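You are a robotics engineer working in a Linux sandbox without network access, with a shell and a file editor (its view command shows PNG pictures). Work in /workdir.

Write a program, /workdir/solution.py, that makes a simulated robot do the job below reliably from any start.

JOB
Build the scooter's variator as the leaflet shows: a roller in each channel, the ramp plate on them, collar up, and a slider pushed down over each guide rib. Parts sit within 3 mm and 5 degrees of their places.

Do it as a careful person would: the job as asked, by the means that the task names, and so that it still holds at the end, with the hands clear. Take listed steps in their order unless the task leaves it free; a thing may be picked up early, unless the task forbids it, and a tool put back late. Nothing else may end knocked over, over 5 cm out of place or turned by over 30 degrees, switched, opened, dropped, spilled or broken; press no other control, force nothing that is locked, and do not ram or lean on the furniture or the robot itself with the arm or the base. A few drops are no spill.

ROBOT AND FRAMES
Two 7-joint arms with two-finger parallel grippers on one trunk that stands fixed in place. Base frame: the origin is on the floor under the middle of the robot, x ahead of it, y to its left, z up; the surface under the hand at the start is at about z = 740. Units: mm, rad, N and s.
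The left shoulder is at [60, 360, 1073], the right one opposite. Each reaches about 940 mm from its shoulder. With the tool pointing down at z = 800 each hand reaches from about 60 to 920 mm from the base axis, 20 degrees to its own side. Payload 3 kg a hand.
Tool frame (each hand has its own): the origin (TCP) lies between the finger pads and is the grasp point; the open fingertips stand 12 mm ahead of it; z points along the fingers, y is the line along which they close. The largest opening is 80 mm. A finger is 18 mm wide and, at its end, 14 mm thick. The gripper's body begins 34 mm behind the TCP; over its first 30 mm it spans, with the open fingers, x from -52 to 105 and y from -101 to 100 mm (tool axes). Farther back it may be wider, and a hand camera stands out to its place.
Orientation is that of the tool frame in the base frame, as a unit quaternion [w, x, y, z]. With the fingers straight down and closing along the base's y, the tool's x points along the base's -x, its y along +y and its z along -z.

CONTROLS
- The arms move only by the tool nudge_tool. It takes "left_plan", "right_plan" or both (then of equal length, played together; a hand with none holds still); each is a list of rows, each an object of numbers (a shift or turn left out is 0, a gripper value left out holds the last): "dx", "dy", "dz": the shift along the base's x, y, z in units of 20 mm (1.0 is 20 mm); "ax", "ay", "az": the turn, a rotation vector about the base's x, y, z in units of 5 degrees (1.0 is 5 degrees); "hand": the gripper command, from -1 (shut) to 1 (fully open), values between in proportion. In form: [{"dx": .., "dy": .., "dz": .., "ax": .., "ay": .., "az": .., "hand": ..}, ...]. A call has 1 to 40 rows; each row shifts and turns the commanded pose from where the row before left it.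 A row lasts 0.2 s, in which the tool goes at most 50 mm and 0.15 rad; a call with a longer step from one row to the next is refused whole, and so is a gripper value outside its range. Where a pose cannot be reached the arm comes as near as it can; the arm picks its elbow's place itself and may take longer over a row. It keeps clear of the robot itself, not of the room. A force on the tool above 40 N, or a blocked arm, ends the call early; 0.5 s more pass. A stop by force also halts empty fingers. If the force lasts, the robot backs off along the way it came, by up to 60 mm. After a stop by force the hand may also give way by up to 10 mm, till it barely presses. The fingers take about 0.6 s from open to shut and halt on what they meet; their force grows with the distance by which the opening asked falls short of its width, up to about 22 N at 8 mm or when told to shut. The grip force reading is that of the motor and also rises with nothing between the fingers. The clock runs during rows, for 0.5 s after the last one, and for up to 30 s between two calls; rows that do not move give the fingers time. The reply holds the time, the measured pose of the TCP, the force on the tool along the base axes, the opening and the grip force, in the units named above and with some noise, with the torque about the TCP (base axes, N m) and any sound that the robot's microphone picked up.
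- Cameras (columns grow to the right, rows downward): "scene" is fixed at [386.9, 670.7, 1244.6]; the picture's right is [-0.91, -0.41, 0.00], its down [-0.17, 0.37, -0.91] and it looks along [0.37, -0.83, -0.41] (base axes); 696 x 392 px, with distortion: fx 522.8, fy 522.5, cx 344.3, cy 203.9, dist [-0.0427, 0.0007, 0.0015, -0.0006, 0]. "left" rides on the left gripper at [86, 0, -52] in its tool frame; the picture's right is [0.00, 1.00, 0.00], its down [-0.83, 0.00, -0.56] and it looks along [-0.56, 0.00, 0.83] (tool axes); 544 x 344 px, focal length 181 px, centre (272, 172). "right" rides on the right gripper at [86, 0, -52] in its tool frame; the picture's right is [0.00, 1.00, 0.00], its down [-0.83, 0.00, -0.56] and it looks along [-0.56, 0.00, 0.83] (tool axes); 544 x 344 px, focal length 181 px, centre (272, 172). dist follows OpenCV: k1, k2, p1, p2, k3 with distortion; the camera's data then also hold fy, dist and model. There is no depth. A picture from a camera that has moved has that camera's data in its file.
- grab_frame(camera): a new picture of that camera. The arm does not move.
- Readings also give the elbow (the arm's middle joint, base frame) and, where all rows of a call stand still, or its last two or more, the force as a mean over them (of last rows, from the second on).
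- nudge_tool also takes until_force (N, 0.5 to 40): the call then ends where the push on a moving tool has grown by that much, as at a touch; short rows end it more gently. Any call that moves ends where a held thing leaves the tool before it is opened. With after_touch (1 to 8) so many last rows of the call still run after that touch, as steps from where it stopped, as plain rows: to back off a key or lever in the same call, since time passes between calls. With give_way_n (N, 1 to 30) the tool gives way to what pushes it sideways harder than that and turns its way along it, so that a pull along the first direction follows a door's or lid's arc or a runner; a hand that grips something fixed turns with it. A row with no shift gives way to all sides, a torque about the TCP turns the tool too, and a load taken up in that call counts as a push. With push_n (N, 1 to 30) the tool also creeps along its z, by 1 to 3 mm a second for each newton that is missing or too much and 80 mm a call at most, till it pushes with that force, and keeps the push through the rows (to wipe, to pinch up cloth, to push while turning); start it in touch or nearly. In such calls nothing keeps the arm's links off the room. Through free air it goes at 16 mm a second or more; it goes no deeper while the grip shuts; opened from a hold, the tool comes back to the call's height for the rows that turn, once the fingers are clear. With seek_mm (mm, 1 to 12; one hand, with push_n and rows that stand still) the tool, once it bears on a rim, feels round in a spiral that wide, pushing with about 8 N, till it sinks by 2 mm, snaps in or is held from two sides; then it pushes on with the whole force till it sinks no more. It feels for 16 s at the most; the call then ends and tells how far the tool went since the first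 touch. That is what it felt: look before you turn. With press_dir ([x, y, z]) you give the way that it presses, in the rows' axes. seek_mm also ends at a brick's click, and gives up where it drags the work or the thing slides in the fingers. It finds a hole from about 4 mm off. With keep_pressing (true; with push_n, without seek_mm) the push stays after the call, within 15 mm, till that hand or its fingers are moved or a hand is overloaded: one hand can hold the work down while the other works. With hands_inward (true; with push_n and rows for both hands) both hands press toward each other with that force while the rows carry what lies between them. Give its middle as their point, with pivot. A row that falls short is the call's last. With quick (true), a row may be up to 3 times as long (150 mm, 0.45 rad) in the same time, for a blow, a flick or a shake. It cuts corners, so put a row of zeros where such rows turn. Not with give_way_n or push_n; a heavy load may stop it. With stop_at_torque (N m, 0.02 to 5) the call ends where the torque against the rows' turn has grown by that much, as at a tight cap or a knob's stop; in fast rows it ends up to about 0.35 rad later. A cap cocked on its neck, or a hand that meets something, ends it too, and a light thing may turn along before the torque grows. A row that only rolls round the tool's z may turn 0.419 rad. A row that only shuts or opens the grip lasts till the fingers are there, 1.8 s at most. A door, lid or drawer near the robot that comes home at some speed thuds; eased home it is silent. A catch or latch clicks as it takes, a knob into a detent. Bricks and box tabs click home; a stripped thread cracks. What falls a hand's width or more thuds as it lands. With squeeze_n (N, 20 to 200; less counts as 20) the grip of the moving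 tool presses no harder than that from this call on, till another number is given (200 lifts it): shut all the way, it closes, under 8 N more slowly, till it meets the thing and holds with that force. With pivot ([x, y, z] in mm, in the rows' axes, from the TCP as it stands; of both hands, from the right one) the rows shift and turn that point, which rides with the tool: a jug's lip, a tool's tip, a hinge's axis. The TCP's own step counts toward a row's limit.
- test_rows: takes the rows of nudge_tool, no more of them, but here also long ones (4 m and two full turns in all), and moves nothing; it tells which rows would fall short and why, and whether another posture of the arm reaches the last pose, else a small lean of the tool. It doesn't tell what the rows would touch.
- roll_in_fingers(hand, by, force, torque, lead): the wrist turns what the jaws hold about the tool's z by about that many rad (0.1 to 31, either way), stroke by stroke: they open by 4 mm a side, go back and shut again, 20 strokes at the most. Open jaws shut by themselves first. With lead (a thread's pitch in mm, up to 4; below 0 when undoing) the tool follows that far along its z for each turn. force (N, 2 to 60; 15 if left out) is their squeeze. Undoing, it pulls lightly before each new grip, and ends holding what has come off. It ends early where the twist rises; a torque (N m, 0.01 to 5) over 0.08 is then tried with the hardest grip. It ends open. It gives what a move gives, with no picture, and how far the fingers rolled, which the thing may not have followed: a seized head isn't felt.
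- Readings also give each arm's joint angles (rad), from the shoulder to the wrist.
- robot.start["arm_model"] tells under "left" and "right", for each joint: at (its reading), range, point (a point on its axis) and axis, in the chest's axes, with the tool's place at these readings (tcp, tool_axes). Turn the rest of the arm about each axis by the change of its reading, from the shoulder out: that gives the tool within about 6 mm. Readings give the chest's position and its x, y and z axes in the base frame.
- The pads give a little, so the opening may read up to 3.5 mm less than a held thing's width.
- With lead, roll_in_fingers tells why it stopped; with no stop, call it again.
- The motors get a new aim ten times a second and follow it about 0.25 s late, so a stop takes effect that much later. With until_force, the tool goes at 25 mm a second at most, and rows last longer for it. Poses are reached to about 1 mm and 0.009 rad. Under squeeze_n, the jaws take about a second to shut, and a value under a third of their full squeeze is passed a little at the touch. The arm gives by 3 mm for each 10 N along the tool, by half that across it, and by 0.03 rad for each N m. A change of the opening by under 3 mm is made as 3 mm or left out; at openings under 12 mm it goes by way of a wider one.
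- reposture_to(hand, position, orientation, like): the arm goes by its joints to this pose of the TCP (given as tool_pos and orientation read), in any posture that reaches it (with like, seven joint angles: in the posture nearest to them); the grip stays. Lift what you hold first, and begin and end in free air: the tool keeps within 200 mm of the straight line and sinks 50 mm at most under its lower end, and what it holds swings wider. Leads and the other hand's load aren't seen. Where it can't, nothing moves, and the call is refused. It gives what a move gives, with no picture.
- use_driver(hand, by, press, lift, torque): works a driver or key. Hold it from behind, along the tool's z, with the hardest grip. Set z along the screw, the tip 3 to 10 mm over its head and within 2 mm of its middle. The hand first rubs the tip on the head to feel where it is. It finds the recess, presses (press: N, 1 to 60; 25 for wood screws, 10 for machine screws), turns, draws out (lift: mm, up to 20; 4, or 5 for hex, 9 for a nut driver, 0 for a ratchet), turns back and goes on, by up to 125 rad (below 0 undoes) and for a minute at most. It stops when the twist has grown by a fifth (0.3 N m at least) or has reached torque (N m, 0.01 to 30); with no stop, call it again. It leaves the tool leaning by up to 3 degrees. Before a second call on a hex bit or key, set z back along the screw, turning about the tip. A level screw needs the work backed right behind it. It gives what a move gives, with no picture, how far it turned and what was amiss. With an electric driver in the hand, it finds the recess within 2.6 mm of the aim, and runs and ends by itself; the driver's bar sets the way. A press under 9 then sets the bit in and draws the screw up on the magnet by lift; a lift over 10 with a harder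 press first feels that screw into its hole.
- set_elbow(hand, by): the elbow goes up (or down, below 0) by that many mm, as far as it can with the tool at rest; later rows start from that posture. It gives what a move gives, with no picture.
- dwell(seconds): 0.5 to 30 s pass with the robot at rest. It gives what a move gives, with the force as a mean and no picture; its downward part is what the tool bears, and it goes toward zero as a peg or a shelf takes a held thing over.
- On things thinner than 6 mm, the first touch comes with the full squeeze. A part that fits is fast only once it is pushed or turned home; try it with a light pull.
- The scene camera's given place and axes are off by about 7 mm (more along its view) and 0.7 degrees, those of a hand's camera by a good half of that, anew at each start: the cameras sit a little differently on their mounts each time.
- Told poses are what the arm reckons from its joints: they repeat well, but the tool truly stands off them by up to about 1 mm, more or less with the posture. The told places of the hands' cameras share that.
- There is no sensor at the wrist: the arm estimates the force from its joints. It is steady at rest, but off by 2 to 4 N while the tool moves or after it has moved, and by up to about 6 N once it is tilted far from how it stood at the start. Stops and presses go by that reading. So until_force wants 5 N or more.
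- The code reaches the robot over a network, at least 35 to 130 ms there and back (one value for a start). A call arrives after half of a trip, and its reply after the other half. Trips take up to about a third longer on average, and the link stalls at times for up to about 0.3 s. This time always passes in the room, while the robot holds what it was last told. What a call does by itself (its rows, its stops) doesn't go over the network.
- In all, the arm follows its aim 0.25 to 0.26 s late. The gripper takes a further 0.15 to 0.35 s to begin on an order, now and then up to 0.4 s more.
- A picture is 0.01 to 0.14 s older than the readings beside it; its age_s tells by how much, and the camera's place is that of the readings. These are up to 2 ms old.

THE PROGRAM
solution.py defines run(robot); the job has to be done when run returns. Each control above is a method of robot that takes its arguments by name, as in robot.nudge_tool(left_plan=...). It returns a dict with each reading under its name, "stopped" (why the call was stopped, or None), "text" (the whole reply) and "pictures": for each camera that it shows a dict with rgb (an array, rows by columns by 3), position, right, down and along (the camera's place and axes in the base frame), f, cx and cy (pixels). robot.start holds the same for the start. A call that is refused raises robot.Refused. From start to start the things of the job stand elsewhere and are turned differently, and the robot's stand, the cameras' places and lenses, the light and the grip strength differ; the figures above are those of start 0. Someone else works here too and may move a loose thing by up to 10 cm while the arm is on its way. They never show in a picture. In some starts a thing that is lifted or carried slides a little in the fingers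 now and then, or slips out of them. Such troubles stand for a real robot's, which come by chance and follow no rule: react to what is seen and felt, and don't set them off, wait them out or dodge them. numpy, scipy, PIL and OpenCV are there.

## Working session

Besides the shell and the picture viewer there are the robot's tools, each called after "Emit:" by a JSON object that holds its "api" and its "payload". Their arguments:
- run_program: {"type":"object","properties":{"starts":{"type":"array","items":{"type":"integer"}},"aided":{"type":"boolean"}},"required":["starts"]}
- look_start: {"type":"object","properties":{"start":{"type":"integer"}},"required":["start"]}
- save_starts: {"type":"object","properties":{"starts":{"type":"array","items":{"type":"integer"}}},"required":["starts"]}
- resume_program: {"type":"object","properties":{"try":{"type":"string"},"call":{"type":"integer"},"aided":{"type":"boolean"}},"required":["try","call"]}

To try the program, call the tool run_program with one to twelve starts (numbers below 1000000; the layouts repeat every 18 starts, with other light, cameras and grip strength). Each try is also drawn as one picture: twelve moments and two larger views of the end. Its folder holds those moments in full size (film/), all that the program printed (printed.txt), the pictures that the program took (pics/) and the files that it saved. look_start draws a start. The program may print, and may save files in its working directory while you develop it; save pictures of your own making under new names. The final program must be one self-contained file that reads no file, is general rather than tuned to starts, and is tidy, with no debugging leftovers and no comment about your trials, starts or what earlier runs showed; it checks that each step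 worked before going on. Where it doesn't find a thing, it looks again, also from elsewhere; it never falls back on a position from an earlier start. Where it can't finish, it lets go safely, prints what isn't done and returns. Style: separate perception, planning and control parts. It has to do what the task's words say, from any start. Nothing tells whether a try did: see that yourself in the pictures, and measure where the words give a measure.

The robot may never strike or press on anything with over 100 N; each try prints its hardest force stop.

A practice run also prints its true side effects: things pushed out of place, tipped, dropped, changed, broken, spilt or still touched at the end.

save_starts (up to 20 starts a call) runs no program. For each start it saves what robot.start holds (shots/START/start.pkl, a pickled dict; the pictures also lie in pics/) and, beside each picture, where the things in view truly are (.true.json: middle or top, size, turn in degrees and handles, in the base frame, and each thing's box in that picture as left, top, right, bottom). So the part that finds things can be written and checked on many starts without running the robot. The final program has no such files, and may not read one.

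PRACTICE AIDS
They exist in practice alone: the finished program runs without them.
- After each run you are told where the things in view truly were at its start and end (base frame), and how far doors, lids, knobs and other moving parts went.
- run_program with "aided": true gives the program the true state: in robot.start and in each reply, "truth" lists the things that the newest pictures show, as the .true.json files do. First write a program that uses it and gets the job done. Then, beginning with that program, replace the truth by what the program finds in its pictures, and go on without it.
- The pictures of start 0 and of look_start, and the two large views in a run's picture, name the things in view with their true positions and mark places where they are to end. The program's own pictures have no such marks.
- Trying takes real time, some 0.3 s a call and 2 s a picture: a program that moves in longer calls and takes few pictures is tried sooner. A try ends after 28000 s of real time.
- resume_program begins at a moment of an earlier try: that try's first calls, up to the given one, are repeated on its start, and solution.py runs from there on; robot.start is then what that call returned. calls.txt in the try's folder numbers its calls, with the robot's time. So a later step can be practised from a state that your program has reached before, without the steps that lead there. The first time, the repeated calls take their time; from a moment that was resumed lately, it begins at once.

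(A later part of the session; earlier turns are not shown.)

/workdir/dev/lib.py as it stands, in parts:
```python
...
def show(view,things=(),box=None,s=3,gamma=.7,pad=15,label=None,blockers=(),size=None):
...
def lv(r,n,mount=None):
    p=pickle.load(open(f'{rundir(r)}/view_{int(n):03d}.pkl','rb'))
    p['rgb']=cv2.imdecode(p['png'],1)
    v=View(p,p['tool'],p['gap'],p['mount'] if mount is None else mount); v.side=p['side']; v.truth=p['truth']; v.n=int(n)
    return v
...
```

```bash
cd /workdir && cat src/80_job*; cat dev/hook.py dev/hook2.py dev/hook3.py; cat dev/lib.py dev/tr.sh dev/sub.py
```

```text
# --------------------------------------------------------------------------------------
# The job
# --------------------------------------------------------------------------------------

PARKED = {"left": tool_pose((440, 300, 1060), 0), "right": tool_pose((440, -300, 1060), 0)}
UNSEEN_BENCH = [block(box_corners((500, 1300), (-800, 800), (700, 850)))]
SURVEY_SHIFTS = ((0, 0), (-25, 70), (15, -70))
HOVER, MOST_SETBACKS, MOST_IN_A_ROW, MOST_CARRIES = 25.0, 30, 8, 70
PRESS_DEPTH, WIGGLE_RADII = 4.5, (0, 1.2, 1.2, 2.2, 1.2, 1.2, 0)


class Job:
    def __init__(self, robot):
        self.arms = {side: Arm(robot, side) for side in SIDES}
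        self.scene, self.surveys, self.carries = None, 0, 0

    # Getting about

    def terrain(self):
        return self.scene.terrain() if self.scene else Terrain(UNSEEN_BENCH)

    def park(self, arm):
        if apart(arm.aim[:3, 3], PARKED[arm.side][:3, 3]) > 20:
            arm.follow(plan_path(arm.side, arm.aim, PARKED[arm.side], self.terrain(), [arm.gap]), PARKED[arm.side])

    def travel(self, arm, goal, gap=None):
        """Takes one hand to the goal, with the other out of the way."""
        for other in self.arms.values():
            if other is not arm:
                self.park(other)
        load = load_points(arm.load.kind, arm.load.held) if arm.load else None
        arm.follow(plan_path(arm.side, arm.aim, goal, self.terrain(), [arm.gap, gap or arm.gap], load), goal, gap)

    def look_from(self, side, tool):
        self.travel(self.arms[side], tool, WIDEST)
        return self.arms[side].look()

    def busy_side(self):
        return max(SIDES, key=lambda side: self.arms[side].aim[0, 3])

    # Taking stock

    def survey(self, board):
        """Views of the whole board from in front and from behind, taken from other places each time."""
        dx, dy = SURVEY_SHIFTS[self.surveys % len(SURVEY_SHIFTS)]
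        self.surveys += 1
        stations = [(board[0, 3] + x + dx, board[1, 3] + y + dy, roll, lean)
                    for x, roll, lean, ys in ((-110, 0, -20, (-190, 0, 190)), (86, 180, -25, (190, 0, -190))) for y in ys]
        return [self.look_from(side, camera_pose((x, y, board[2, 3] + 196), roll, lean))
                for side in sorted(SIDES, key=lambda side: side != self.busy_side())
                for x, y, roll, lean in stations if (y >= 0) == (side == "left")]

    def explore(self):
        """Finds the work place, and how the cameras sit on the hands."""
        dx, dy = SURVEY_SHIFTS[self.surveys % len(SURVEY_SHIFTS)]
        views = [self.look_from(side, camera_pose((600 + dx, y + dy, 1060), 0, -15)) for side, y in zip(SIDES, (150, -150))]
        try:
            views += self.survey(find_board(views))
        except Setback:
            self.surveys += 1
            raise
        for arm in self.arms.values():
            own = [view for view in views if view.side == arm.side]
            arm.mount, support = calibrate_mount(own)
            if support < LEAST_SUPPORT:
                raise Setback(f"the {arm.side} camera does not show the fingers")
            for view in own:
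                view.mount = arm.mount
        self.scene = Scene(views)
        return views

    def inspect(self):
        """Looks into the pulley from above, from both sides of its post, and checks the seats."""
        scene, side, views = self.scene, self.busy_side(), []
        for offset in (-28, 28) if side == "right" else (28, -28):
            eye = scene.pulley[:3, 3] + (0, offset, RIM_TOP + 105)
            views.append(self.look_from(side, plan_top_view(side, self.arms[side].aim, eye, scene.terrain(), WIDEST)))
        scene.refit_pulley(views)
        scene.check_seats(views)
        return views

    def examine(self):
        """Looks closely at the parts that are known only roughly; those that are not there are forgotten."""
        scene = self.scene
        while rough := [part for part in scene.loose if not part.exact]:
            part = min(rough, key=lambda part: apart(part.pose[:3, 3], self.arms[self.busy_side()].aim[:3, 3]))
            side, tools = plan_looks(part.middle, scene.terrain(), scene.things(part),
                                     {side: arm.aim for side, arm in self.arms.items()}, WIDEST)
            views = [self.look_from(side, tool) for tool in tools]
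            if not views:
                part.exact = True
                continue
            if not scene.refine(part, views):
                scene.loose.remove(part)
            for other in rough:
                if other is not part and scene.shown_closely(other, views):
                    scene.refine(other, views)

    def take_stock(self):
        """Finds all the parts; if some are missing, it looks again from elsewhere."""
        for _ in SURVEY_SHIFTS:
            from_above = self.inspect() if self.scene else None
            views = self.survey(self.scene.board) if self.scene else self.explore()
            self.scene.find_loose(views)
            self.examine()
            for kind in filter(self.scene.missing, SEATS):
                from_above = from_above or self.inspect()
                self.scene.find_fallen(kind, from_above)
            if not any(map(self.scene.missing, SEATS)):
                return

    # Handling

    def pick(self, arm, leg):
        """Comes down beside or over the part, takes it, and lifts it."""
        part, way_out = leg.part, shift(*leg.way_out)
        part.exact = False
        self.travel(arm, shift(z=HOVER) @ way_out @ leg.picking_pose, leg.opening)
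        if not self.scene.confirm(part, arm.look()):
            raise Setback(f"the {part.kind} is no longer where it was")
        arm.settle_at(shift(z=14) @ way_out @ leg.picking_pose, 0.5)
        if arm.rise(-14, step=3, until_force=8):
            raise Setback(f"the hand touched something on its way down to the {part.kind}")
        entry = arm.aim
        try:
            if any(leg.way_out) and arm.move(inverse(way_out) @ entry, step=3, until_force=8):
                raise Setback(f"the hand touched something on its way in to the {part.kind}")
            self.grip(arm, leg)
        finally:
            if any(leg.way_out):
                arm.move(shift(z=2) @ entry, step=3)
        arm.rise(15, step=3)

    def grip(self, arm, leg):
        part = leg.part
        arm.shut()
        if arm.gap < LEAST_GAP or (leg.seat is not None and abs(arm.gap - leg.width) > 2.5):
            arm.release()
            raise Setback(f"the fingers did not get hold of the {part.kind}")
        held = inverse(leg.grasp)
        held[[0, 2], 3] = (inverse(arm.pose) @ part.pose)[[0, 2], 3]
        arm.load = Load(part.kind, held, leg.target if leg.seat is None else part.pose @ leg.turn)
        self.scene.loose.remove(part)

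    def aim_at_seat(self, arm, leg, height):
        """Brings the part over its seat and looks; gives the tool's pose for any offset of the part from there."""
        scene, kind, held = self.scene, arm.load.kind, arm.load.held
        seat = SEATS[kind][leg.seat]
        tool = inverse(scene.pulley @ seat) @ leg.target @ inverse(held)
        self.travel(arm, shift(z=height) @ scene.pulley @ seat @ tool)
        view = arm.look()
        if not scene.refit_pulley([view], [(SHAPES[kind], view.tool @ held)]):
            raise Setback("the pulley does not show as it should")
        return lambda outward=0.0, up=0.0: scene.pulley @ seat @ shift(outward, 0, up) @ tool

    def seat_roller(self, arm, leg):
        over = self.aim_at_seat(arm, leg, 14)
        arm.settle_at(over(up=5), 0.25)
        if arm.rise(-5, step=1, until_force=8):
            raise Setback("the roller did not enter its channel")

    def seat_plate(self, arm, leg):
        over = self.aim_at_seat(arm, leg, 45)
        arm.settle_at(over(up=18), 0.4)
        if not arm.rise(-14, step=2, until_force=8):
            arm.rise(-8, step=0.7, until_force=6)
        if not self.work_down(arm, over(), 2.5):
            raise Setback("the plate did not go down onto the rollers")

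    def seat_slider(self, arm, leg):
        """The slider comes down a little inside of the rib, moves out onto it, and is pushed home."""
        over = self.aim_at_seat(arm, leg, 35)
        arm.settle_at(over(-2.5, 22), 0.4)
        if arm.rise(-11, step=1.5, until_force=8):
            raise Setback("the slider did not go over its rib")
        arm.move(shift(*(over(2.4) - over())[:3, 3]) @ arm.aim, step=1)
        arm.rise(-15, step=1, until_force=12)
        if not self.work_down(arm, over(), 1.0):
            raise Setback("the slider did not go down its rib")

    def work_down(self, arm, home, tolerance):
        """Presses the part down; where it catches short of home, the hand circles a little. Tells if it got there."""
        def at_height(z):
            return moved_to(arm.aim, [*arm.aim[:2, 3], z])

        for radius in WIGGLE_RADII:
            before = arm.pose[2, 3]
            pressing = at_height(before - PRESS_DEPTH)
            circle = ring_points(radius, 0, 9, 0, 359) if radius and before > home[2, 3] + tolerance else []
            arm.move(pressing, *(shift(*offset) @ pressing for offset in circle), pressing, step=1)
            if before - PRESS_DEPTH / 2 < arm.pose[2, 3] < home[2, 3] + tolerance:
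                arm.move(at_height(arm.pose[2, 3]))
                return True
        return False

    def set_down(self, arm):
        """Puts the load on its resting place and lets go."""
        load = arm.load
        goal = shift(z=0.3) @ load.home @ inverse(load.held)
        self.travel(arm, shift(z=15) @ goal)
        arm.settle_at(shift(z=8) @ goal, 0.5)
        arm.rise(-8, step=1, until_force=6)
        self.scene.loose.append(Part(load.kind, load.home))
        arm.release()
        arm.rise(30)

    def carry(self, leg):
        arm, kind = self.arms[leg.side], leg.part.kind
        self.pick(arm, leg)
        if leg.seat is None:
            self.set_down(arm)
            return
        {"roller": self.seat_roller, "plate": self.seat_plate, "slider": self.seat_slider}[kind](arm, leg)
        arm.release()
        arm.rise(30)
        if not self.scene.check_seat(kind, leg.seat, [arm.look()]):
            self.inspect()
            if (kind, leg.seat) not in self.scene.seated:
                raise Setback(f"the {kind} does not sit in its place")

    def withdraw(self, arm):
        """Frees a hand after a setback: what it holds goes back, or else down onto whatever is under it."""
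        try:
            if arm.aim[2, 3] < BENCH_HEIGHT + 110:
                arm.rise(25, step=3)
            if arm.load:
                self.set_down(arm)
        except Setback:
            if arm.load:
                arm.load = None
                arm.move(moved_to(arm.pose, np.append(arm.pose[:2, 3], BENCH_HEIGHT)), step=4, until_force=6)
                arm.release()
                arm.rise(30)

    # The whole

    def assemble(self):
        self.take_stock()
        scene = self.scene
        for kind in filter(scene.free_seats, SEATS):
            while scene.free_seats(kind):
                self.carries += 1
                if self.carries > MOST_CARRIES or not scene.parts(kind):
                    raise Setback(f"no {kind} is to be had")
                self.carry(plan_leg(kind, scene))
                self.examine()
            self.inspect()
            if scene.free_seats(kind):
                raise Setback(f"a {kind} does not sit in its place")

    def undone(self):
        """For each kind of part, how many are not in their places."""
        counts = {kind: len(self.scene.free_seats(kind) if self.scene else SEATS[kind]) for kind in SEATS}
        return {kind: count for kind, count in counts.items() if count}

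    def work(self):
        """Builds, and begins anew from what it sees after each setback, as long as that leads somewhere."""
        left = []
        while len(left) < MOST_SETBACKS and (len(left) < MOST_IN_A_ROW or left[-1] < left[-MOST_IN_A_ROW]):
            try:
                return self.assemble()
            except Setback as setback:
                print(f"Setback: {setback}.")
                left.append(sum(self.undone().values()))
            for arm in self.arms.values():
                with contextlib.suppress(Setback):
                    self.withdraw(arm)


def run(robot):
    job = Job(robot)
    job.work()
    for arm in job.arms.values():
        with contextlib.suppress(Setback):
            job.park(arm)
    undone = ", ".join(f"{count} of {len(SEATS[kind])} {kind}(s)" for kind, count in job.undone().items())
    print(f"Not done; these are not in their places: {undone}." if undone else "The variator is built.")


# ---- development only ----
import pickle, time, re
def desc(T):
    return np.round(T[:3,3],1).tolist(),np.round(Rotation.from_matrix(T[:3,:3]).as_euler('ZYX',degrees=True),1).tolist()
class Spy:
    def __init__(s, robot):
        s._r = robot; s.start = robot.start; s.Refused = robot.Refused; s.n = 0; s.log = open('trace.txt', 'w'); s.truth = {}
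    def __getattr__(s, name):
        f = getattr(s._r, name)
        def call(**kw):
            r = f(**kw); s.n += 1
            if name in ('nudge_tool',):
                for side in SIDES:
                    if side + '_plan' in kw:
                        rows = kw[side + '_plan']
                        d = [round(20 * sum(q.get(k, 0) for q in rows), 1) for k in ('dx', 'dy', 'dz')]
                        hand = [round((q['hand'] + 1) * 40, 1) for q in rows if 'hand' in q]
                        extra = [l for l in r['text'].split('\n') if not re.match(r'(time|left|right|chest|stopped|stops)[ _:]', l)]
                        s.log.write(f"  #{s.n} t{r['time']} {side[0]} n{len(rows)} d{[float(x) for x in d]} {hand or ''} { {k: v for k, v in kw.items() if 'plan' not in k} or ''} -> {r[side + '_tool_pos']} F{r[side + '_ft_force']} gap {r[side + '_finger_gap']} {r[side + '_finger_force']} {(r['stopped'] or '').split(';')[0]} {extra or ''}\n")
            if name == 'test_rows': s.log.write(f"  #{s.n} test {r['text'][:200]}\n")
            if r.get('truth') and name == 'grab_frame': s.truth = r['truth']
            s.log.flush()
            return r
        return call
SPY = [None]
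def note(*a):
    SPY[0].log.write(' '.join(str(x) for x in a) + '\n'); SPY[0].log.flush()
_look = Arm.look
def _spy_look(self):
    v = _look(self)
    n = SPY[0].n
    pickle.dump(dict(png=cv2.imencode('.png', v.rgb)[1], f=v.focal, cx=v.centre[0], cy=v.centre[1], tool=v.tool, gap=v.gap, mount=v.mount, side=self.side, truth=SPY[0].truth), open(f'view_{n:03d}.pkl', 'wb'))
    note(f'  #{n} look', self.side, np.round(v.tool[:3,3],1), 'roll %.0f lean %.0f' % (yaw_of(v.tool @ turn('y',180)), lean_of(v.tool)), 'gap', self.gap)
    return v
Arm.look = _spy_look


def _wrap(owner,name,fmt):
    f=getattr(owner,name) if owner else globals()[name]
    def g(*a,**k):
        t=time.process_time()
        try: r=f(*a,**k)
        except Setback as e:
            note('!!',name,e); raise
        dt=time.process_time()-t
        m=fmt(r,*a,**k)
        if m: note(name,m,'(%.1fs)'%dt if dt>1.5 else '')
        return r
    if owner: setattr(owner,name,g)
    else: globals()[name]=g
def _state(sc): 
    return dict(board=sc.board,pulley=sc.pulley,loose=[(p.kind,p.pose,p.exact) for p in sc.loose],seated=sc.seated,stands=[('c' if s is CRADLE else s.corners[0],p) for s,p in sc.stands])
_pl=plan_leg
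def plan_leg(kind,sc):
    pickle.dump(_state(sc),open(f'state_{SPY[0].n:03d}.pkl','wb')); return _pl(kind,sc)
def _leg(l,kind,sc):
    return f'=== {kind} {l.side} w{l.width:.0f} aside {l.aside:.0f} from {desc(l.part.pose)} seat {l.seat} cost {l.cost:.1f} lean {lean_of(l.picking_pose):.0f}->{lean_of(l.target@l.grasp):.0f} target {np.round(l.target[:3,3])} way {np.round(l.way_out)}'
_wrap(None,'plan_leg',_leg)
_wrap(None,'calibrate_mount',lambda r,v:f'{desc(inverse(NOMINAL_MOUNT)@r[0])} {r[1]:.2f}')
_wrap(Scene,'find_loose',lambda r,s,*v:str([(p.kind[0],np.round(p.pose[:3,3]).astype(int).tolist(),int(p.exact)) for p in s.loose]))
_wrap(Scene,'refine',lambda r,s,p,v:f'{p.kind} {r} {desc(p.pose)}')
_fit=fit_shape; LASTFIT=[None]
def fit_shape(*a,**k):
    LASTFIT[0]=_fit(*a,**k); return LASTFIT[0]
_wrap(Scene,'refit_pulley',lambda r,s,*a:f'{r} {desc(s.pulley)} sup {LASTFIT[0].support:.2f}')
_wrap(Scene,'fit_in_seat',lambda r,s,k,n,v:f'{k} {n} {desc(inverse(s.pulley@SEATS[k][n])@r[0].pose)} sup {r[0].support:.2f} len {r[0].length:.0f} col {r[1]:.2f}')
_wrap(Job,'grip',lambda r,s,arm,leg:f'found {desc(leg.part.pose)} held {desc(arm.load.held)} plan {desc(inverse(leg.grasp))[0]}')
def _aim(r,s,arm,leg,h):
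    v=LAST[0]; k=leg.part.kind; held=arm.load.held
    f=fit_shape(SHAPES[k],v.tool@held,[v],(2,.3,2,2,6,2),frame=v.tool)
    pickle.dump(dict(held=held,kind=k,seat=leg.seat,**_state(s.scene)),open(f'held_{SPY[0].n:03d}.pkl','wb'))
    return f'in hand {desc(inverse(v.tool)@f.pose@inverse(held)@shift(*held[:3,3]))} vs {desc(held)[0]} sup {f.support:.2f}'
_wrap(Job,'aim_at_seat',_aim)
_wrap(Job,'work_down',lambda r,s,arm,home,t:f'{r} {(arm.pose-home)[:3,3].round(1)}')
_wrap(Scene,'confirm',lambda r,s,p,v:f'{r} {desc(p.pose)} sup {LASTFIT[0].support:.2f}')
for _n in ('assemble','inspect','take_stock'): _wrap(Job,_n,lambda r,*a:'done')
LAST=[None]
_wrap(Arm,'look',lambda r,s:LAST.__setitem__(0,r))
_wrap(Scene,'find_fallen',lambda r,s,k,v:f'{k} {[desc(p.pose) for p in s.loose if s.in_pulley(p)]}')
MOST_IN_A_ROW=5
_run=run
def run(robot):
    SPY[0]=Spy(robot); t=time.time()
    _run(SPY[0])
    print('calls',SPY[0].n,'real %.0f'%(time.time()-t),'cpu %.0f'%time.process_time())


# ---- development only: lets parts fall on purpose, to practise the recovery ----
RNG=np.random.default_rng(int(time.time()*1000)%2**31)
_follow=Arm.follow
JOB=[None]
_init=Job.__init__
def _jinit(s,r): _init(s,r); JOB[0]=s
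Job.__init__=_jinit
DROPPED={'roller':0,'plate':0,'slider':0}
def _dfollow(self,path,goal,gap=None):
    if self.load and DROPPED[self.load.kind]<DROPS[self.load.kind] and apart(goal[:3,3],JOB[0].scene.pulley[:3,3])<60 and RNG.random()<CHANCE:
        k=self.load.kind; DROPPED[k]+=1
        self.aim=self.pose
        rows=self.rows_through(path[:1],20.0); p=self.aim[:3,3].copy()
        more=self.rows_through(path[1:],LOADED_STEP)
        at=p+20*np.cumsum([[r.get(a,0) for a in ('dx','dy','dz')] for r in more],0)
        near=np.nonzero(np.hypot(*(at-JOB[0].scene.pulley[:3,3])[:,:2].T)<NEAR)[0]
        i=max(0,int(RNG.choice(near))-1)
        more=more[:i+3]; more[i]=dict(more[i],hand=float((self.gap+8)/40-1)); self.load=None
        self.play(rows+more+[{}]); self.aim=self.pose
        note('** dropped',k,'about',np.round(at[min(i+1,len(at)-1)]))
        raise Setback('dropped on purpose')
    return _follow(self,path,goal,gap)
Arm.follow=_dfollow
def _truth(r,s):
    return 'truth '+str([(t['name'].split()[-1 if 'roller' not in t['name'] else 0][0],[int(x) for x in t['centre']]) for t in SPY[0].truth if 'centre' in t and 'variator' not in t['name']])+' loose '+str([(p.kind[0],np.round(p.pose[:3,3]).astype(int).tolist()) for p in s.scene.loose])+' seated '+str(sorted(s.scene.seated))
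_wrap(Job,'take_stock',_truth)
import os; os.environ["OMP_NUM_THREADS"]=os.environ["OPENBLAS_NUM_THREADS"]="1"
import glob,pickle,os,sys,json
_src=''.join(open(f).read() for f in sorted(glob.glob('/workdir/src/[0-8]*.py')))
open('/tmp/_all.py','w').write(_src)
exec(compile(_src,'/tmp/_all.py','exec'))
from mont import mont
def oldview(run,n,mount=None):
    p=pickle.load(open(f'/workdir/runs/{run}/snap_{n}.pkl','rb'))
    C=np.eye(4); C[:3,:3]=Rotation.from_matrix(np.stack([p['right'],p['down'],p['along']],1)).as_matrix()
    T=moved_to(C@inverse(NOMINAL_MOUNT),p['pose'][0])
    return View(p,T,p['gap'],NOMINAL_MOUNT if mount is None else mount)
def show(view,things=(),box=None,s=3,gamma=.7,pad=15,label=None,blockers=(),size=None):
    pts=[seen_edges(view,sh,po,blockers if sh is not view.fingers else None)[1] for sh,po in things]
    al=np.vstack(pts) if pts else np.zeros((0,2))
    if box is None: box=np.r_[np.maximum(al.min(0)-pad,0),al.max(0)+pad].astype(int) if len(al) else [0,0,544,344]
    box=np.array(box)
    im=view.rgb[box[1]:box[3],box[0]:box[2],::-1]
    if size: s=size/max(im.shape[:2])
    im=cv2.resize((255*(im/255.)**gamma).astype(np.uint8),None,fx=s,fy=s,interpolation=cv2.INTER_CUBIC)
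    for a in al: cv2.circle(im,tuple(((a-box[:2])*s).astype(int)),1,(0,0,255),-1)
    if label: cv2.putText(im,str(label),(3,14),0,0.5,(0,255,255),1)
    return im
def ortho(view,c,half,s,gamma=0.7,U=(0,-1,0),V=(-1,0,0),grid=5):
    n=int(2*half*s); g=(np.arange(n)+.5)/s-half
    X=np.array(c,float)+g[None,:,None]*np.array(U)+g[:,None,None]*np.array(V)
    im=sample(view.rgb[:,:,::-1].copy(),view.project(X),cv2.INTER_CUBIC)
    im=(255*(im/255.)**gamma).astype(np.uint8)
    for a in np.arange(-(half//grid)*grid,half+1,grid):
        for b in np.arange(-(half//grid)*grid,half+1,grid):
            cv2.circle(im,(int((a+half)*s),int((b+half)*s)),1,(0,0,255),-1)
    return im
def desc(T):
    return np.round(T[:3,3],2).tolist(),np.round(Rotation.from_matrix(T[:3,:3]).as_euler('ZYX',degrees=True),1).tolist()
def rundir(r):
    a=str(r).split('_')
    return glob.glob(f'/workdir/runs/{int(a[0]):03d}_start'+(a[1] if len(a)>1 else '*'))[0]
def lv(r,n,mount=None):
    p=pickle.load(open(f'{rundir(r)}/view_{int(n):03d}.pkl','rb'))
    p['rgb']=cv2.imdecode(p['png'],1)
    v=View(p,p['tool'],p['gap'],p['mount'] if mount is None else mount); v.side=p['side']; v.truth=p['truth']; v.n=int(n)
    return v
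def ids(r): return sorted(int(f[-7:-4]) if f[-8]=='_' else int(f[-8:-4]) for f in glob.glob(f'{rundir(r)}/view_*.pkl'))
def survey_dir(s): return f"{10 if s in (5,8) else 11 if s<10 else 12}_{s}"
def load_survey(s):
    r=survey_dir(s); truth,mounts=pickle.load(open(rundir(r)+'/state.pkl','rb'))
    V=[lv(r,n) for n in ids(r)]
    for v in V: v.mount=mounts[v.side]
    yp=max(t['centre'][1] for t in truth if 'roller' in t['name'])-205
    return V[:8],V[8:],truth,yp
def state(r,n):
    """the scene of a run at a plan"""
    I=ids(r); V=[lv(r,i) for i in I[:8]]; M={}
    for i in I[8:]:
        v=lv(r,i); M.setdefault(v.side,v.mount)
        if len(M)==2: break
    for v in V: v.mount=M.get(v.side,v.mount)
    sc=Scene(V); st=pickle.load(open(f'{rundir(r)}/state_{n:03d}.pkl','rb'))
    sc.pulley=st['pulley']; sc.seated=st['seated']; sc.loose=[Part(*p) for p in st['loose']]
    sc.stands=[(CRADLE,p) if isinstance(s,str) else block(s,p) for s,p in st['stands']]
    return sc
def holds(part,sc,k=2):
    import time
    t=time.time(); H=sorted(tight_holds(part,sc),key=lambda l:l.cost); print(part.kind,desc(part.pose),len(H),'%.1fs'%(time.time()-t),flush=True)
    for l in H[:k]:
        T=l.picking_pose
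        print('   ',l.side,'cost %.1f w %.1f aside %.1f'%(l.cost,l.width,l.aside),np.round(Rotation.from_matrix(T[:3,:3]*[-1,1,-1]).as_euler('ZYX',degrees=True)),apply(inverse(T),part.pose[:3,3]).round(1),'spare %.1f'%(spare_reach(l.side,T)),l.way_out.round(),flush=True)
    return H
#!/bin/bash
# short trace of a run: no plain moves, looks or empty-seat fits
grep -v "^  #.* look \|fit_in_seat.*col 0.00\|^inspect\|^calibrate" /workdir/runs/$1*/trace.txt | awk '!/^  #/ || /stopped|hand/' | cut -c1-${2:-250}
def sub(p,a,b,cnt=1):
    p='/workdir/'+p
    s=open(p).read(); assert a in s,(p,a); open(p,'w').write(s.replace(a,b,cnt))
def between(p,a,b,new):
    p='/workdir/'+p
    s=open(p).read(); i=s.index(a); j=s.index(b,i) if b else len(s); open(p,'w').write(s[:i]+new+s[j:])
```

```bash
cd /workdir && ls runs/020_start3 | head -30; grep -n "dropped\|refit_pulley" runs/020_start3/trace.txt | cut -c1-160 | head -60
```

```text
calls.txt
film
film.png
held_535.pkl
held_665.pkl
held_707.pkl
held_749.pkl
pics
printed.txt
solution.py
state_079.pkl
state_101.pkl
state_185.pkl
state_206.pkl
state_304.pkl
state_404.pkl
state_496.pkl
state_524.pkl
state_543.pkl
state_654.pkl
state_671.pkl
state_693.pkl
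state_713.pkl
state_737.pkl
trace.txt
view_003.pkl
view_007.pkl
view_010.pkl
view_013.pkl
view_017.pkl
67:refit_pulley True ([769.2, -50.5, 755.1], [56.9, -0.0, 0.0]) sup 0.65 
111:** dropped roller about [770. -30. 844.]
112:!! aim_at_seat dropped on purpose
113:!! assemble dropped on purpose
119:refit_pulley True ([769.1, -50.1, 755.3], [61.6, -0.0, 0.0]) sup 0.64 
146:refit_pulley True ([769.2, -50.9, 755.7], [61.8, -0.0, -0.0]) sup 0.63 
173:refit_pulley True ([769.2, -50.0, 755.5], [61.6, -0.0, -0.0]) sup 0.72 
230:** dropped roller about [759.  -5. 842.]
231:!! aim_at_seat dropped on purpose
232:!! assemble dropped on purpose
238:refit_pulley False ([769.2, -50.0, 755.5], [61.6, -0.0, -0.0]) sup 0.09 (2.0s)
272:refit_pulley True ([770.8, -51.7, 756.0], [68.2, -0.0, -0.0]) sup 0.64 
302:refit_pulley True ([770.9, -52.2, 755.9], [68.4, -0.0, -0.0]) sup 0.62 
344:** dropped roller about [736. -25. 845.]
345:!! aim_at_seat dropped on purpose
346:!! assemble dropped on purpose
353:refit_pulley True ([770.8, -51.9, 755.7], [68.3, -0.0, -0.0]) sup 0.67 
388:refit_pulley True ([770.9, -52.8, 755.8], [68.4, -0.0, -0.0]) sup 0.60 
417:refit_pulley True ([770.8, -51.9, 755.8], [68.3, -0.0, -0.0]) sup 0.71 
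460:** dropped roller about [747. -56. 854.]
461:!! aim_at_seat dropped on purpose
462:!! assemble dropped on purpose
468:refit_pulley True ([770.7, -51.7, 755.5], [68.2, -0.0, -0.0]) sup 0.66 
495:refit_pulley True ([770.9, -52.4, 755.9], [68.4, -0.0, -0.0]) sup 0.63 
523:refit_pulley True ([770.9, -51.7, 755.5], [68.2, -0.0, -0.0]) sup 0.71 
594:refit_pulley True ([770.9, -51.3, 755.8], [67.8, -0.0, -0.0]) sup 0.58 
632:refit_pulley True ([770.5, -52.4, 755.3], [67.8, -0.0, -0.0]) sup 0.44 (1.8s)
665:refit_pulley True ([770.9, -51.5, 755.7], [67.8, -0.0, -0.0]) sup 0.64 
697:refit_pulley True ([770.8, -52.0, 755.5], [67.8, -0.0, -0.0]) sup 0.60 
740:refit_pulley True ([770.8, -51.4, 755.8], [67.8, -0.0, -0.0]) sup 0.63 
786:refit_pulley True ([770.9, -51.6, 755.7], [68.3, -0.0, -0.0]) sup 0.60 
832:refit_pulley True ([770.9, -51.7, 755.8], [68.2, -0.0, -0.0]) sup 0.45 
846:refit_pulley True ([770.6, -51.6, 755.4], [68.2, -0.0, -0.0]) sup 0.69 
874:refit_pulley True ([771.0, -52.3, 756.1], [68.4, -0.0, -0.0]) sup 0.59 
903:refit_pulley True ([770.9, -51.6, 755.5], [68.3, -0.0, -0.0]) sup 0.72 
941:refit_pulley True ([770.9, -52.0, 755.7], [68.4, -0.0, -0.0]) sup 0.63 
969:refit_pulley True ([770.9, -51.5, 755.6], [68.3, -0.0, -0.0]) sup 0.70 
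999:refit_pulley True ([770.9, -52.1, 755.9], [68.4, -0.0, -0.0]) sup 0.64 
1036:refit_pulley True ([770.8, -51.4, 755.6], [68.2, -0.0, -0.0]) sup 0.70 
1064:refit_pulley True ([770.9, -52.2, 756.1], [68.4, -0.0, -0.0]) sup 0.60 
1092:refit_pulley True ([770.8, -51.3, 755.6], [68.3, -0.0, -0.0]) sup 0.71 
1124:refit_pulley True ([770.9, -52.0, 755.7], [68.4, -0.0, -0.0]) sup 0.63 
1152:refit_pulley True ([771.0, -51.4, 755.6], [68.3, -0.0, -0.0]) sup 0.70 
1182:refit_pulley True ([770.8, -52.0, 755.6], [68.4, -0.0, -0.0]) sup 0.62 
```

```bash
cd /workdir && sed -n 172,275p runs/020_start3/trace.txt | cut -c1-230
```

```text
  #166 look right [699.4 -22.6 842.9] roll -180 lean -15 gap 79.6
refit_pulley True ([769.2, -50.0, 755.5], [61.6, -0.0, -0.0]) sup 0.72 
fit_in_seat plate 0 ([0.1, -0.2, 2.3], [-1.9, 1.0, 1.1]) sup 0.37 len 704 col 0.04 
fit_in_seat roller 1 ([-0.2, 0.4, -0.1], [0.5, 0.0, -2.0]) sup 0.14 len 29 col 0.00 
fit_in_seat roller 2 ([0.1, -0.4, -0.1], [-0.3, 0.0, 2.3]) sup 0.17 len 34 col 0.00 
fit_in_seat roller 3 ([-0.0, 0.9, -0.1], [-0.0, 0.0, -2.2]) sup 0.67 len 178 col 0.00 
fit_in_seat roller 4 ([-0.3, 0.1, 0.3], [-0.0, -0.0, -0.0]) sup 0.61 len 157 col 1.00 
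fit_in_seat roller 5 ([-0.0, 0.7, -0.0], [1.6, 0.0, -1.5]) sup 0.15 len 42 col 0.00 
inspect done 
  #167 t1226.8 r n26 d[-1.9, -216.8, 29.7]   -> [697.3, -239.9, 872.7] F[0.0, 1.1, 2.9] gap 79.6 0.2  
  #169 look right [ 697.4 -239.9  872.7] roll 0 lean -20 gap 79.6
  #170 t1230.7 r n10 d[0.1, 190.5, -0.1]   -> [697.3, -49.2, 873.3] F[0.8, 1.3, 1.9] gap 79.6 0.1  
  #172 look right [697.3 -49.1 872.8] roll -0 lean -20 gap 79.6
  #173 t1238.3 r n29 d[76.8, -0.3, -5.4]   -> [774.5, -49.2, 868.3] F[1.5, 1.8, 1.0] gap 79.6 0.1  
  #175 look right [774.5 -49.2 868.3] roll -180 lean -25 gap 79.6
  #176 t1242.2 r n10 d[-0.4, -190.2, -0.9]   -> [773.8, -239.9, 867.0] F[1.0, 1.1, 1.2] gap 79.6 0.1  
  #178 look right [ 773.7 -239.4  867. ] roll -180 lean -25 gap 79.6
  #179 t1249.8 r n29 d[-333.7, -60.6, 193.0]   -> [439.5, -299.8, 1060.0] F[1.7, 1.8, 1.2] gap 79.6 0.1  
  #180 t1253.9 l n17 d[256.4, -159.6, -187.7]   -> [697.2, 141.1, 871.9] F[1.0, 0.8, 1.6] gap 80.1 0.0  
  #182 look left [697.1 140.9 872.2] roll -0 lean -20 gap 80.1
  #183 t1261.6 l n29 d[77.0, -0.3, -4.8]   -> [773.9, 140.3, 867.4] F[1.5, 1.7, -1.2] gap 80.1 0.1  
  #185 look left [773.9 140.3 867.4] roll 180 lean -25 gap 80.1
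find_loose [('p', [804, -215, 765], 1), ('r', [720, 44, 769], 1), ('r', [799, 154, 770], 1), ('r', [798, -11, 764], 1), ('s', [871, 109, 765], 1), ('s', [616, -167, 764], 1), ('s', [713, -124, 764], 1)] (6.4s)
find_fallen roller [([770.0, -23.0, 802.9], [90.3, -0.4, 45.4])] (1.9s)
take_stock done (33.2s)
take_stock truth [('r', [799, 155, 768]), ('r', [792, -63, 798]), ('r', [796, -9, 763]), ('r', [672, -13, 761]), ('r', [770, -23, 802]), ('r', [719, 45, 768]), ('p', [804, -215, 771]), ('s', [870, 110, 762]), ('s', [713, -123, 762
plan_leg === roller left w22 aside 1 from ([770.0, -23.0, 802.9], [90.3, -0.4, 45.4]) seat None cost 11.7 lean 9->9 target [669.  31. 766.] way [ 0.  0. -0.] (5.4s)
  #186 t1281.5 l n19 d[-3.0, -165.9, -22.2] [30.0]  -> [770.9, -25.5, 844.0] F[-0.5, 0.8, -0.3] gap 29.7 0.1  
  #187 t1282.7 l n3 d[0.0, -0.1, -7.4]  {'until_force': 10} -> [770.6, -25.9, 837.5] F[0.8, 0.0, 0.4] gap 29.7 0.0  
  #189 look left [770.6 -26.  837.5] roll -93 lean 9 gap 29.7
confirm True ([770.2, -24.7, 802.9], [90.7, -0.4, 45.4]) sup 0.47 
  #190 t1285.3 l n4 d[0.5, -1.4, -12.0]  {'until_force': 8} -> [771.2, -27.3, 825.7] F[0.5, 0.6, 1.5] gap 29.7 0.1  
  #191 t1287.1 l n6 d[0.0, 0.0, -14.0]  {'until_force': 8} -> [771.5, -27.3, 812.6] F[-0.5, 0.7, 1.0] gap 29.5 0.1  
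  #192 t1288.7 l n3 d[0.0, 0.0, 0.0] [0.0]  -> [770.8, -25.6, 812.2] F[-1.8, 2.0, 1.6] gap 15.6 29.0  
grip found ([770.2, -24.7, 802.9], [90.7, -0.4, 45.4]) held ([2.2, -0.0, 9.1], [-3.4, 9.3, -135.2]) plan [3.9, -0.0, 8.2] 
  #193 t1290.6 l n7 d[0.0, 0.0, 15.0]   -> [770.4, -25.2, 821.8] F[-2.2, 3.7, -10.1] gap 15.0 28.9  
  #194 t1294.1 l n14 d[-101.1, 55.1, -24.5]   -> [669.8, 27.7, 801.4] F[0.4, 0.0, -0.3] gap 13.4 28.9  
  #195 t1295.3 l n3 d[-0.5, 2.2, -10.3]  {'until_force': 10} -> [669.9, 30.0, 791.6] F[0.4, -0.3, -1.1] gap 13.4 28.9  
  #196 t1296.5 l n3 d[-0.6, -0.1, -7.5]  {'until_force': 8} -> [669.3, 29.6, 784.2] F[-0.1, -0.5, -1.7] gap 13.4 28.6  
  #197 t1299.1 l n10 d[0.0, 0.0, -8.0]  {'until_force': 6} -> [669.4, 30.2, 775.2] F[0.0, -0.1, -1.4] gap 13.4 28.8  
  #198 t1300.7 l n3 d[0.0, 0.0, 0.0] [19.9]  -> [668.6, 29.7, 775.4] F[0.3, -0.4, -0.5] gap 19.4 0.1  
  #199 t1302.7 l n7 d[0.0, 0.0, 30.0]   -> [668.9, 29.6, 805.6] F[-0.8, 0.0, -0.8] gap 19.4 0.0  
  #200 t1306.6 l n11 d[-18.9, -60.8, -3.7] [80.0]  -> [649.9, -30.9, 802.4] F[1.3, 0.1, -1.2] gap 80.1 0.0  
  #201 t1307.8 l n3 d[0.1, -0.3, -9.6]  {'until_force': 10} -> [650.2, -30.8, 793.0] F[-0.3, -0.8, -2.8] gap 80.1 0.1  
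  #203 look left [650.3 -30.8 793.1] roll -140 lean -0 gap 80.1
  #204 t1310.8 l n6 d[-45.3, 53.2, -0.3]   -> [604.0, 21.7, 791.8] F[2.0, 0.0, -0.3] gap 80.1 0.0  
  #206 look left [604.2  21.6 791.8] roll -140 lean -0 gap 80.1
refine roller True ([667.7, 30.7, 764.1], [86.7, -0.0, -0.0]) 
plan_leg === roller left w14 aside 0 from ([799.4, 154.5, 769.5], [89.3, -0.0, 0.0]) seat 1 cost 7.7 lean -0->0 target [745. -37. 805.] way [0. 0. 0.] (2.4s)
  #207 t1318.6 l n13 d[195.2, 127.9, 15.7] [20.0]  -> [799.9, 149.5, 807.2] F[2.0, -1.0, -0.9] gap 20.5 0.0  
  #209 look left [799.8 149.3 807.2] roll -90 lean 0 gap 20.5
confirm True ([801.0, 152.5, 769.4], [90.2, -0.0, 0.0]) sup 0.69 
  #210 t1321.0 l n3 d[1.1, -2.0, -10.8]  {'until_force': 8} -> [800.8, 147.5, 796.9] F[0.6, 0.2, 0.5] gap 20.5 0.0  
  #211 t1322.8 l n6 d[0.0, 0.0, -14.0]  {'until_force': 8} -> [800.9, 147.1, 782.6] F[-0.5, -0.7, -0.8] gap 20.5 0.1  
  #212 t1324.4 l n3 d[0.0, 0.0, 0.0] [0.0]  -> [800.9, 147.2, 782.4] F[-0.7, 0.0, -0.6] gap 13.2 28.9  
grip found ([801.0, 152.5, 769.4], [90.2, -0.0, 0.0]) held ([5.4, 0.0, 13.0], [0.0, 0.0, 180.0]) plan [5.0, 0.0, 13.0] 
  #213 t1326.4 l n7 d[0.0, 0.0, 15.0]   -> [801.2, 147.3, 797.9] F[1.3, 0.5, 0.1] gap 13.2 29.3  
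  #214 t1330.1 l n15 d[-46.9, -169.8, 46.6] [21.2]  -> [757.9, -16.3, 849.9] F[2.5, 11.6, 7.3] gap 23.1 5.7  
** dropped roller about [759.  -5. 842.]
!! aim_at_seat dropped on purpose
!! assemble dropped on purpose
  #215 t1332.7 l n10 d[0.0, 0.0, 25.0]   -> [754.3, -22.4, 869.9] F[0.1, -0.3, 1.6] gap 21.1 0.0  
  #216 t1337.8 l n19 d[-34.5, -49.1, -27.4] [80.0]  -> [719.5, -71.0, 842.5] F[0.1, 0.7, -2.5] gap 79.6 0.2  
  #218 look left [719.6 -70.9 842.5] roll -135 lean -15 gap 79.6
  #219 t1341.1 l n7 d[1.0, -35.2, -11.1]   -> [721.4, -106.2, 831.3] F[3.0, 0.0, 1.0] gap 79.6 0.0  
  #221 look left [ 721.  -106.4  831.3] roll -150 lean -25 gap 79.6
refit_pulley False ([769.2, -50.0, 755.5], [61.6, -0.0, -0.0]) sup 0.09 (2.0s)
fit_in_seat plate 0 ([-0.0, -0.4, -0.6], [-2.5, -0.8, -0.3]) sup 0.10 len 188 col 0.00 
fit_in_seat roller 0 ([-0.2, 0.2, 0.0], [0.7, 0.0, -0.3]) sup 0.01 len 4 col 0.00 
fit_in_seat roller 1 ([0.1, -0.1, -0.0], [0.2, -0.0, -0.3]) sup 0.07 len 16 col 0.00 
fit_in_seat roller 2 ([-0.1, 0.2, -0.0], [-0.1, 0.0, -0.5]) sup 0.09 len 18 col 0.00 
fit_in_seat roller 3 ([-1.0, 0.4, -0.2], [0.4, -0.0, 0.1]) sup 0.16 len 38 col 0.00 
fit_in_seat roller 4 ([0.1, -0.7, -0.1], [0.7, -0.0, 0.6]) sup 0.11 len 28 col 0.56 
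fit_in_seat roller 5 ([0.2, -1.0, -0.0], [2.4, -0.1, 1.4]) sup 0.13 len 36 col 0.00 
inspect done (2.6s)
  #222 t1349.9 l n23 d[-48.5, 127.0, 41.3]   -> [672.5, 20.8, 873.5] F[0.7, 0.4, -0.8] gap 79.6 0.0  
  #224 look left [672.4  20.8 873.6] roll 0 lean -20 gap 79.6
  #225 t1353.8 l n10 d[0.1, 189.8, -1.0]   -> [672.2, 210.6, 872.6] F[2.1, 1.7, -0.4] gap 79.6 0.1  
  #227 look left [672.3 210.3 872.5] roll -0 lean -20 gap 79.6
  #228 t1361.4 l n29 d[76.8, 0.3, -5.1]   -> [749.2, 210.6, 867.6] F[1.5, -0.2, -2.7] gap 79.6 0.0  
  #230 look left [749.3 210.8 867.3] roll -180 lean -25 gap 79.6
  #231 t1365.3 l n10 d[-0.2, -190.2, 0.1]   -> [749.2, 21.2, 867.8] F[2.2, 1.7, -2.1] gap 79.6 0.0  
  #233 look left [749.4  21.5 867.8] roll 180 lean -25 gap 79.6
  #234 t1373.9 l n34 d[-309.4, 278.5, 192.2]   -> [440.0, 299.5, 1061.0] F[-0.3, 0.8, -1.4] gap 79.6 0.0  
  #235 t1377.8 r n16 d[233.0, 130.4, -187.4]   -> [673.2, -169.4, 871.9] F[1.9, 1.3, 2.0] gap 79.6 0.1  
  #237 look right [ 673.1 -169.5  872.2] roll 0 lean -20 gap 79.6
  #238 t1385.5 r n29 d[76.0, 0.1, -4.8]   -> [749.0, -169.3, 867.8] F[1.1, -0.2, 1.4] gap 79.6 0.1  
  #240 look right [ 749.  -169.5  867.6] roll -180 lean -25 gap 79.6
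find_loose [('p', [804, -215, 765], 1), ('r', [668, 31, 764], 1), ('r', [765, 19, 764], 0), ('r', [798, -11, 764], 1), ('r', [720, 44, 769], 1), ('s', [871, 109, 765], 1), ('s', [713, -124, 764], 1), ('s', [616, -167, 764], 1)] (8
  #241 t1398.2 r n10 d[-63.0, 153.6, -71.1]   -> [686.0, -16.1, 795.7] F[0.6, -0.3, 1.9] gap 79.6 0.0  
  #243 look right [686.2 -16.1 796. ] roll 180 lean -0 gap 79.6
  #244 t1401.2 r n6 d[-0.2, 70.2, 0.5]   -> [685.3, 53.7, 796.6] F[0.8, 0.4, 1.2] gap 79.6 0.0  
  #246 look right [685.4  53.7 796.7] roll -180 lean 0 gap 79.6
refine roller True ([764.9, 19.9, 765.1], [133.0, -0.0, 0.0]) 
find_fallen roller [] (1.7s)
  #247 t1406.8 r n9 d[27.7, -131.7, 37.2]   -> [713.9, -78.2, 833.8] F[1.4, -0.1, 2.1] gap 79.6 0.0  
  #248 t1407.8 r n2 d[-0.8, 0.2, -2.4]  {'until_force': 10} -> [713.3, -76.8, 832.0] F[1.0, 1.6, 2.2] gap 79.6 0.0  
  #250 look right [713.3 -76.8 831.9] roll -180 lean -25 gap 79.6
  #251 t1410.9 r n6 d[-14.0, 54.8, 10.6]   -> [698.1, -23.2, 842.4] F[2.0, 1.1, 1.2] gap 79.6 0.1  
  #253 look right [698.1 -23.3 842.4] roll 180 lean -15 gap 79.6
refit_pulley True ([770.8, -51.7, 756.0], [68.2, -0.0, -0.0]) sup 0.64 
fit_in_seat plate 0 ([0.0, 0.3, 2.4], [-0.5, 0.1, 0.5]) sup 0.37 len 684 col 0.00 
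fit_in_seat roller 0 ([-0.2, -0.1, 0.1], [-2.4, -0.0, -1.0]) sup 0.35 len 100 col 0.00 
fit_in_seat roller 1 ([0.0, 0.4, -0.1], [0.0, 0.0, -1.5]) sup 0.15 len 30 col 0.00 
```

```bash
cd /workdir/dev && cat v.py; cat mont.py; python - <<'E'
from lib import *
ims=[show(lv(20,n),s=1.0,label=n) for n in (189,203,206,209,218,221,224,233,243)]
cv2.imwrite('/tmp/a.png',np.vstack([np.hstack(ims[i:i+3]) for i in (0,3,6)]))
E
```

```text
from lib import *
r=sys.argv[1]; box=eval(sys.argv[2]); s=float(sys.argv[3]); cols=int(sys.argv[4])
mont([show(lv(r,n),[],box,s,label=n,gamma=.8) for n in sys.argv[5:]],cols,'/workdir/pics/a.png')
import sys,pickle,cv2,numpy as np
def load(run,n): return pickle.load(open(f'{run}/snap_{n}.pkl','rb'))
def mont(ims,cols,out='pics/a.png'):
    h=max(i.shape[0] for i in ims); w=max(i.shape[1] for i in ims)
    ims=[cv2.copyMakeBorder(i,0,h-i.shape[0],0,w-i.shape[1],0) for i in ims]
    while len(ims)%cols: ims.append(np.zeros_like(ims[0]))
    cv2.imwrite(out,np.vstack([np.hstack(ims[r:r+cols]) for r in range(0,len(ims),cols)]))
def crop(p,box,s,gamma=1.0,label=None):
    im=p['rgb'][:,:,::-1]
    if box is not None: im=im[box[1]:box[3],box[0]:box[2]]
    im=(255*(im/255.)**gamma).astype(np.uint8)
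    im=cv2.resize(im,None,fx=s,fy=s,interpolation=cv2.INTER_CUBIC)
    if label: cv2.putText(im,label,(5,20),0,0.7,(0,255,255),2)
    return im
if __name__=='__main__':
    run=sys.argv[1]; s=float(sys.argv[2]); cols=int(sys.argv[3])
    mont([crop(load(run,n),None,s,0.8,n) for n in sys.argv[4:]],cols)
```

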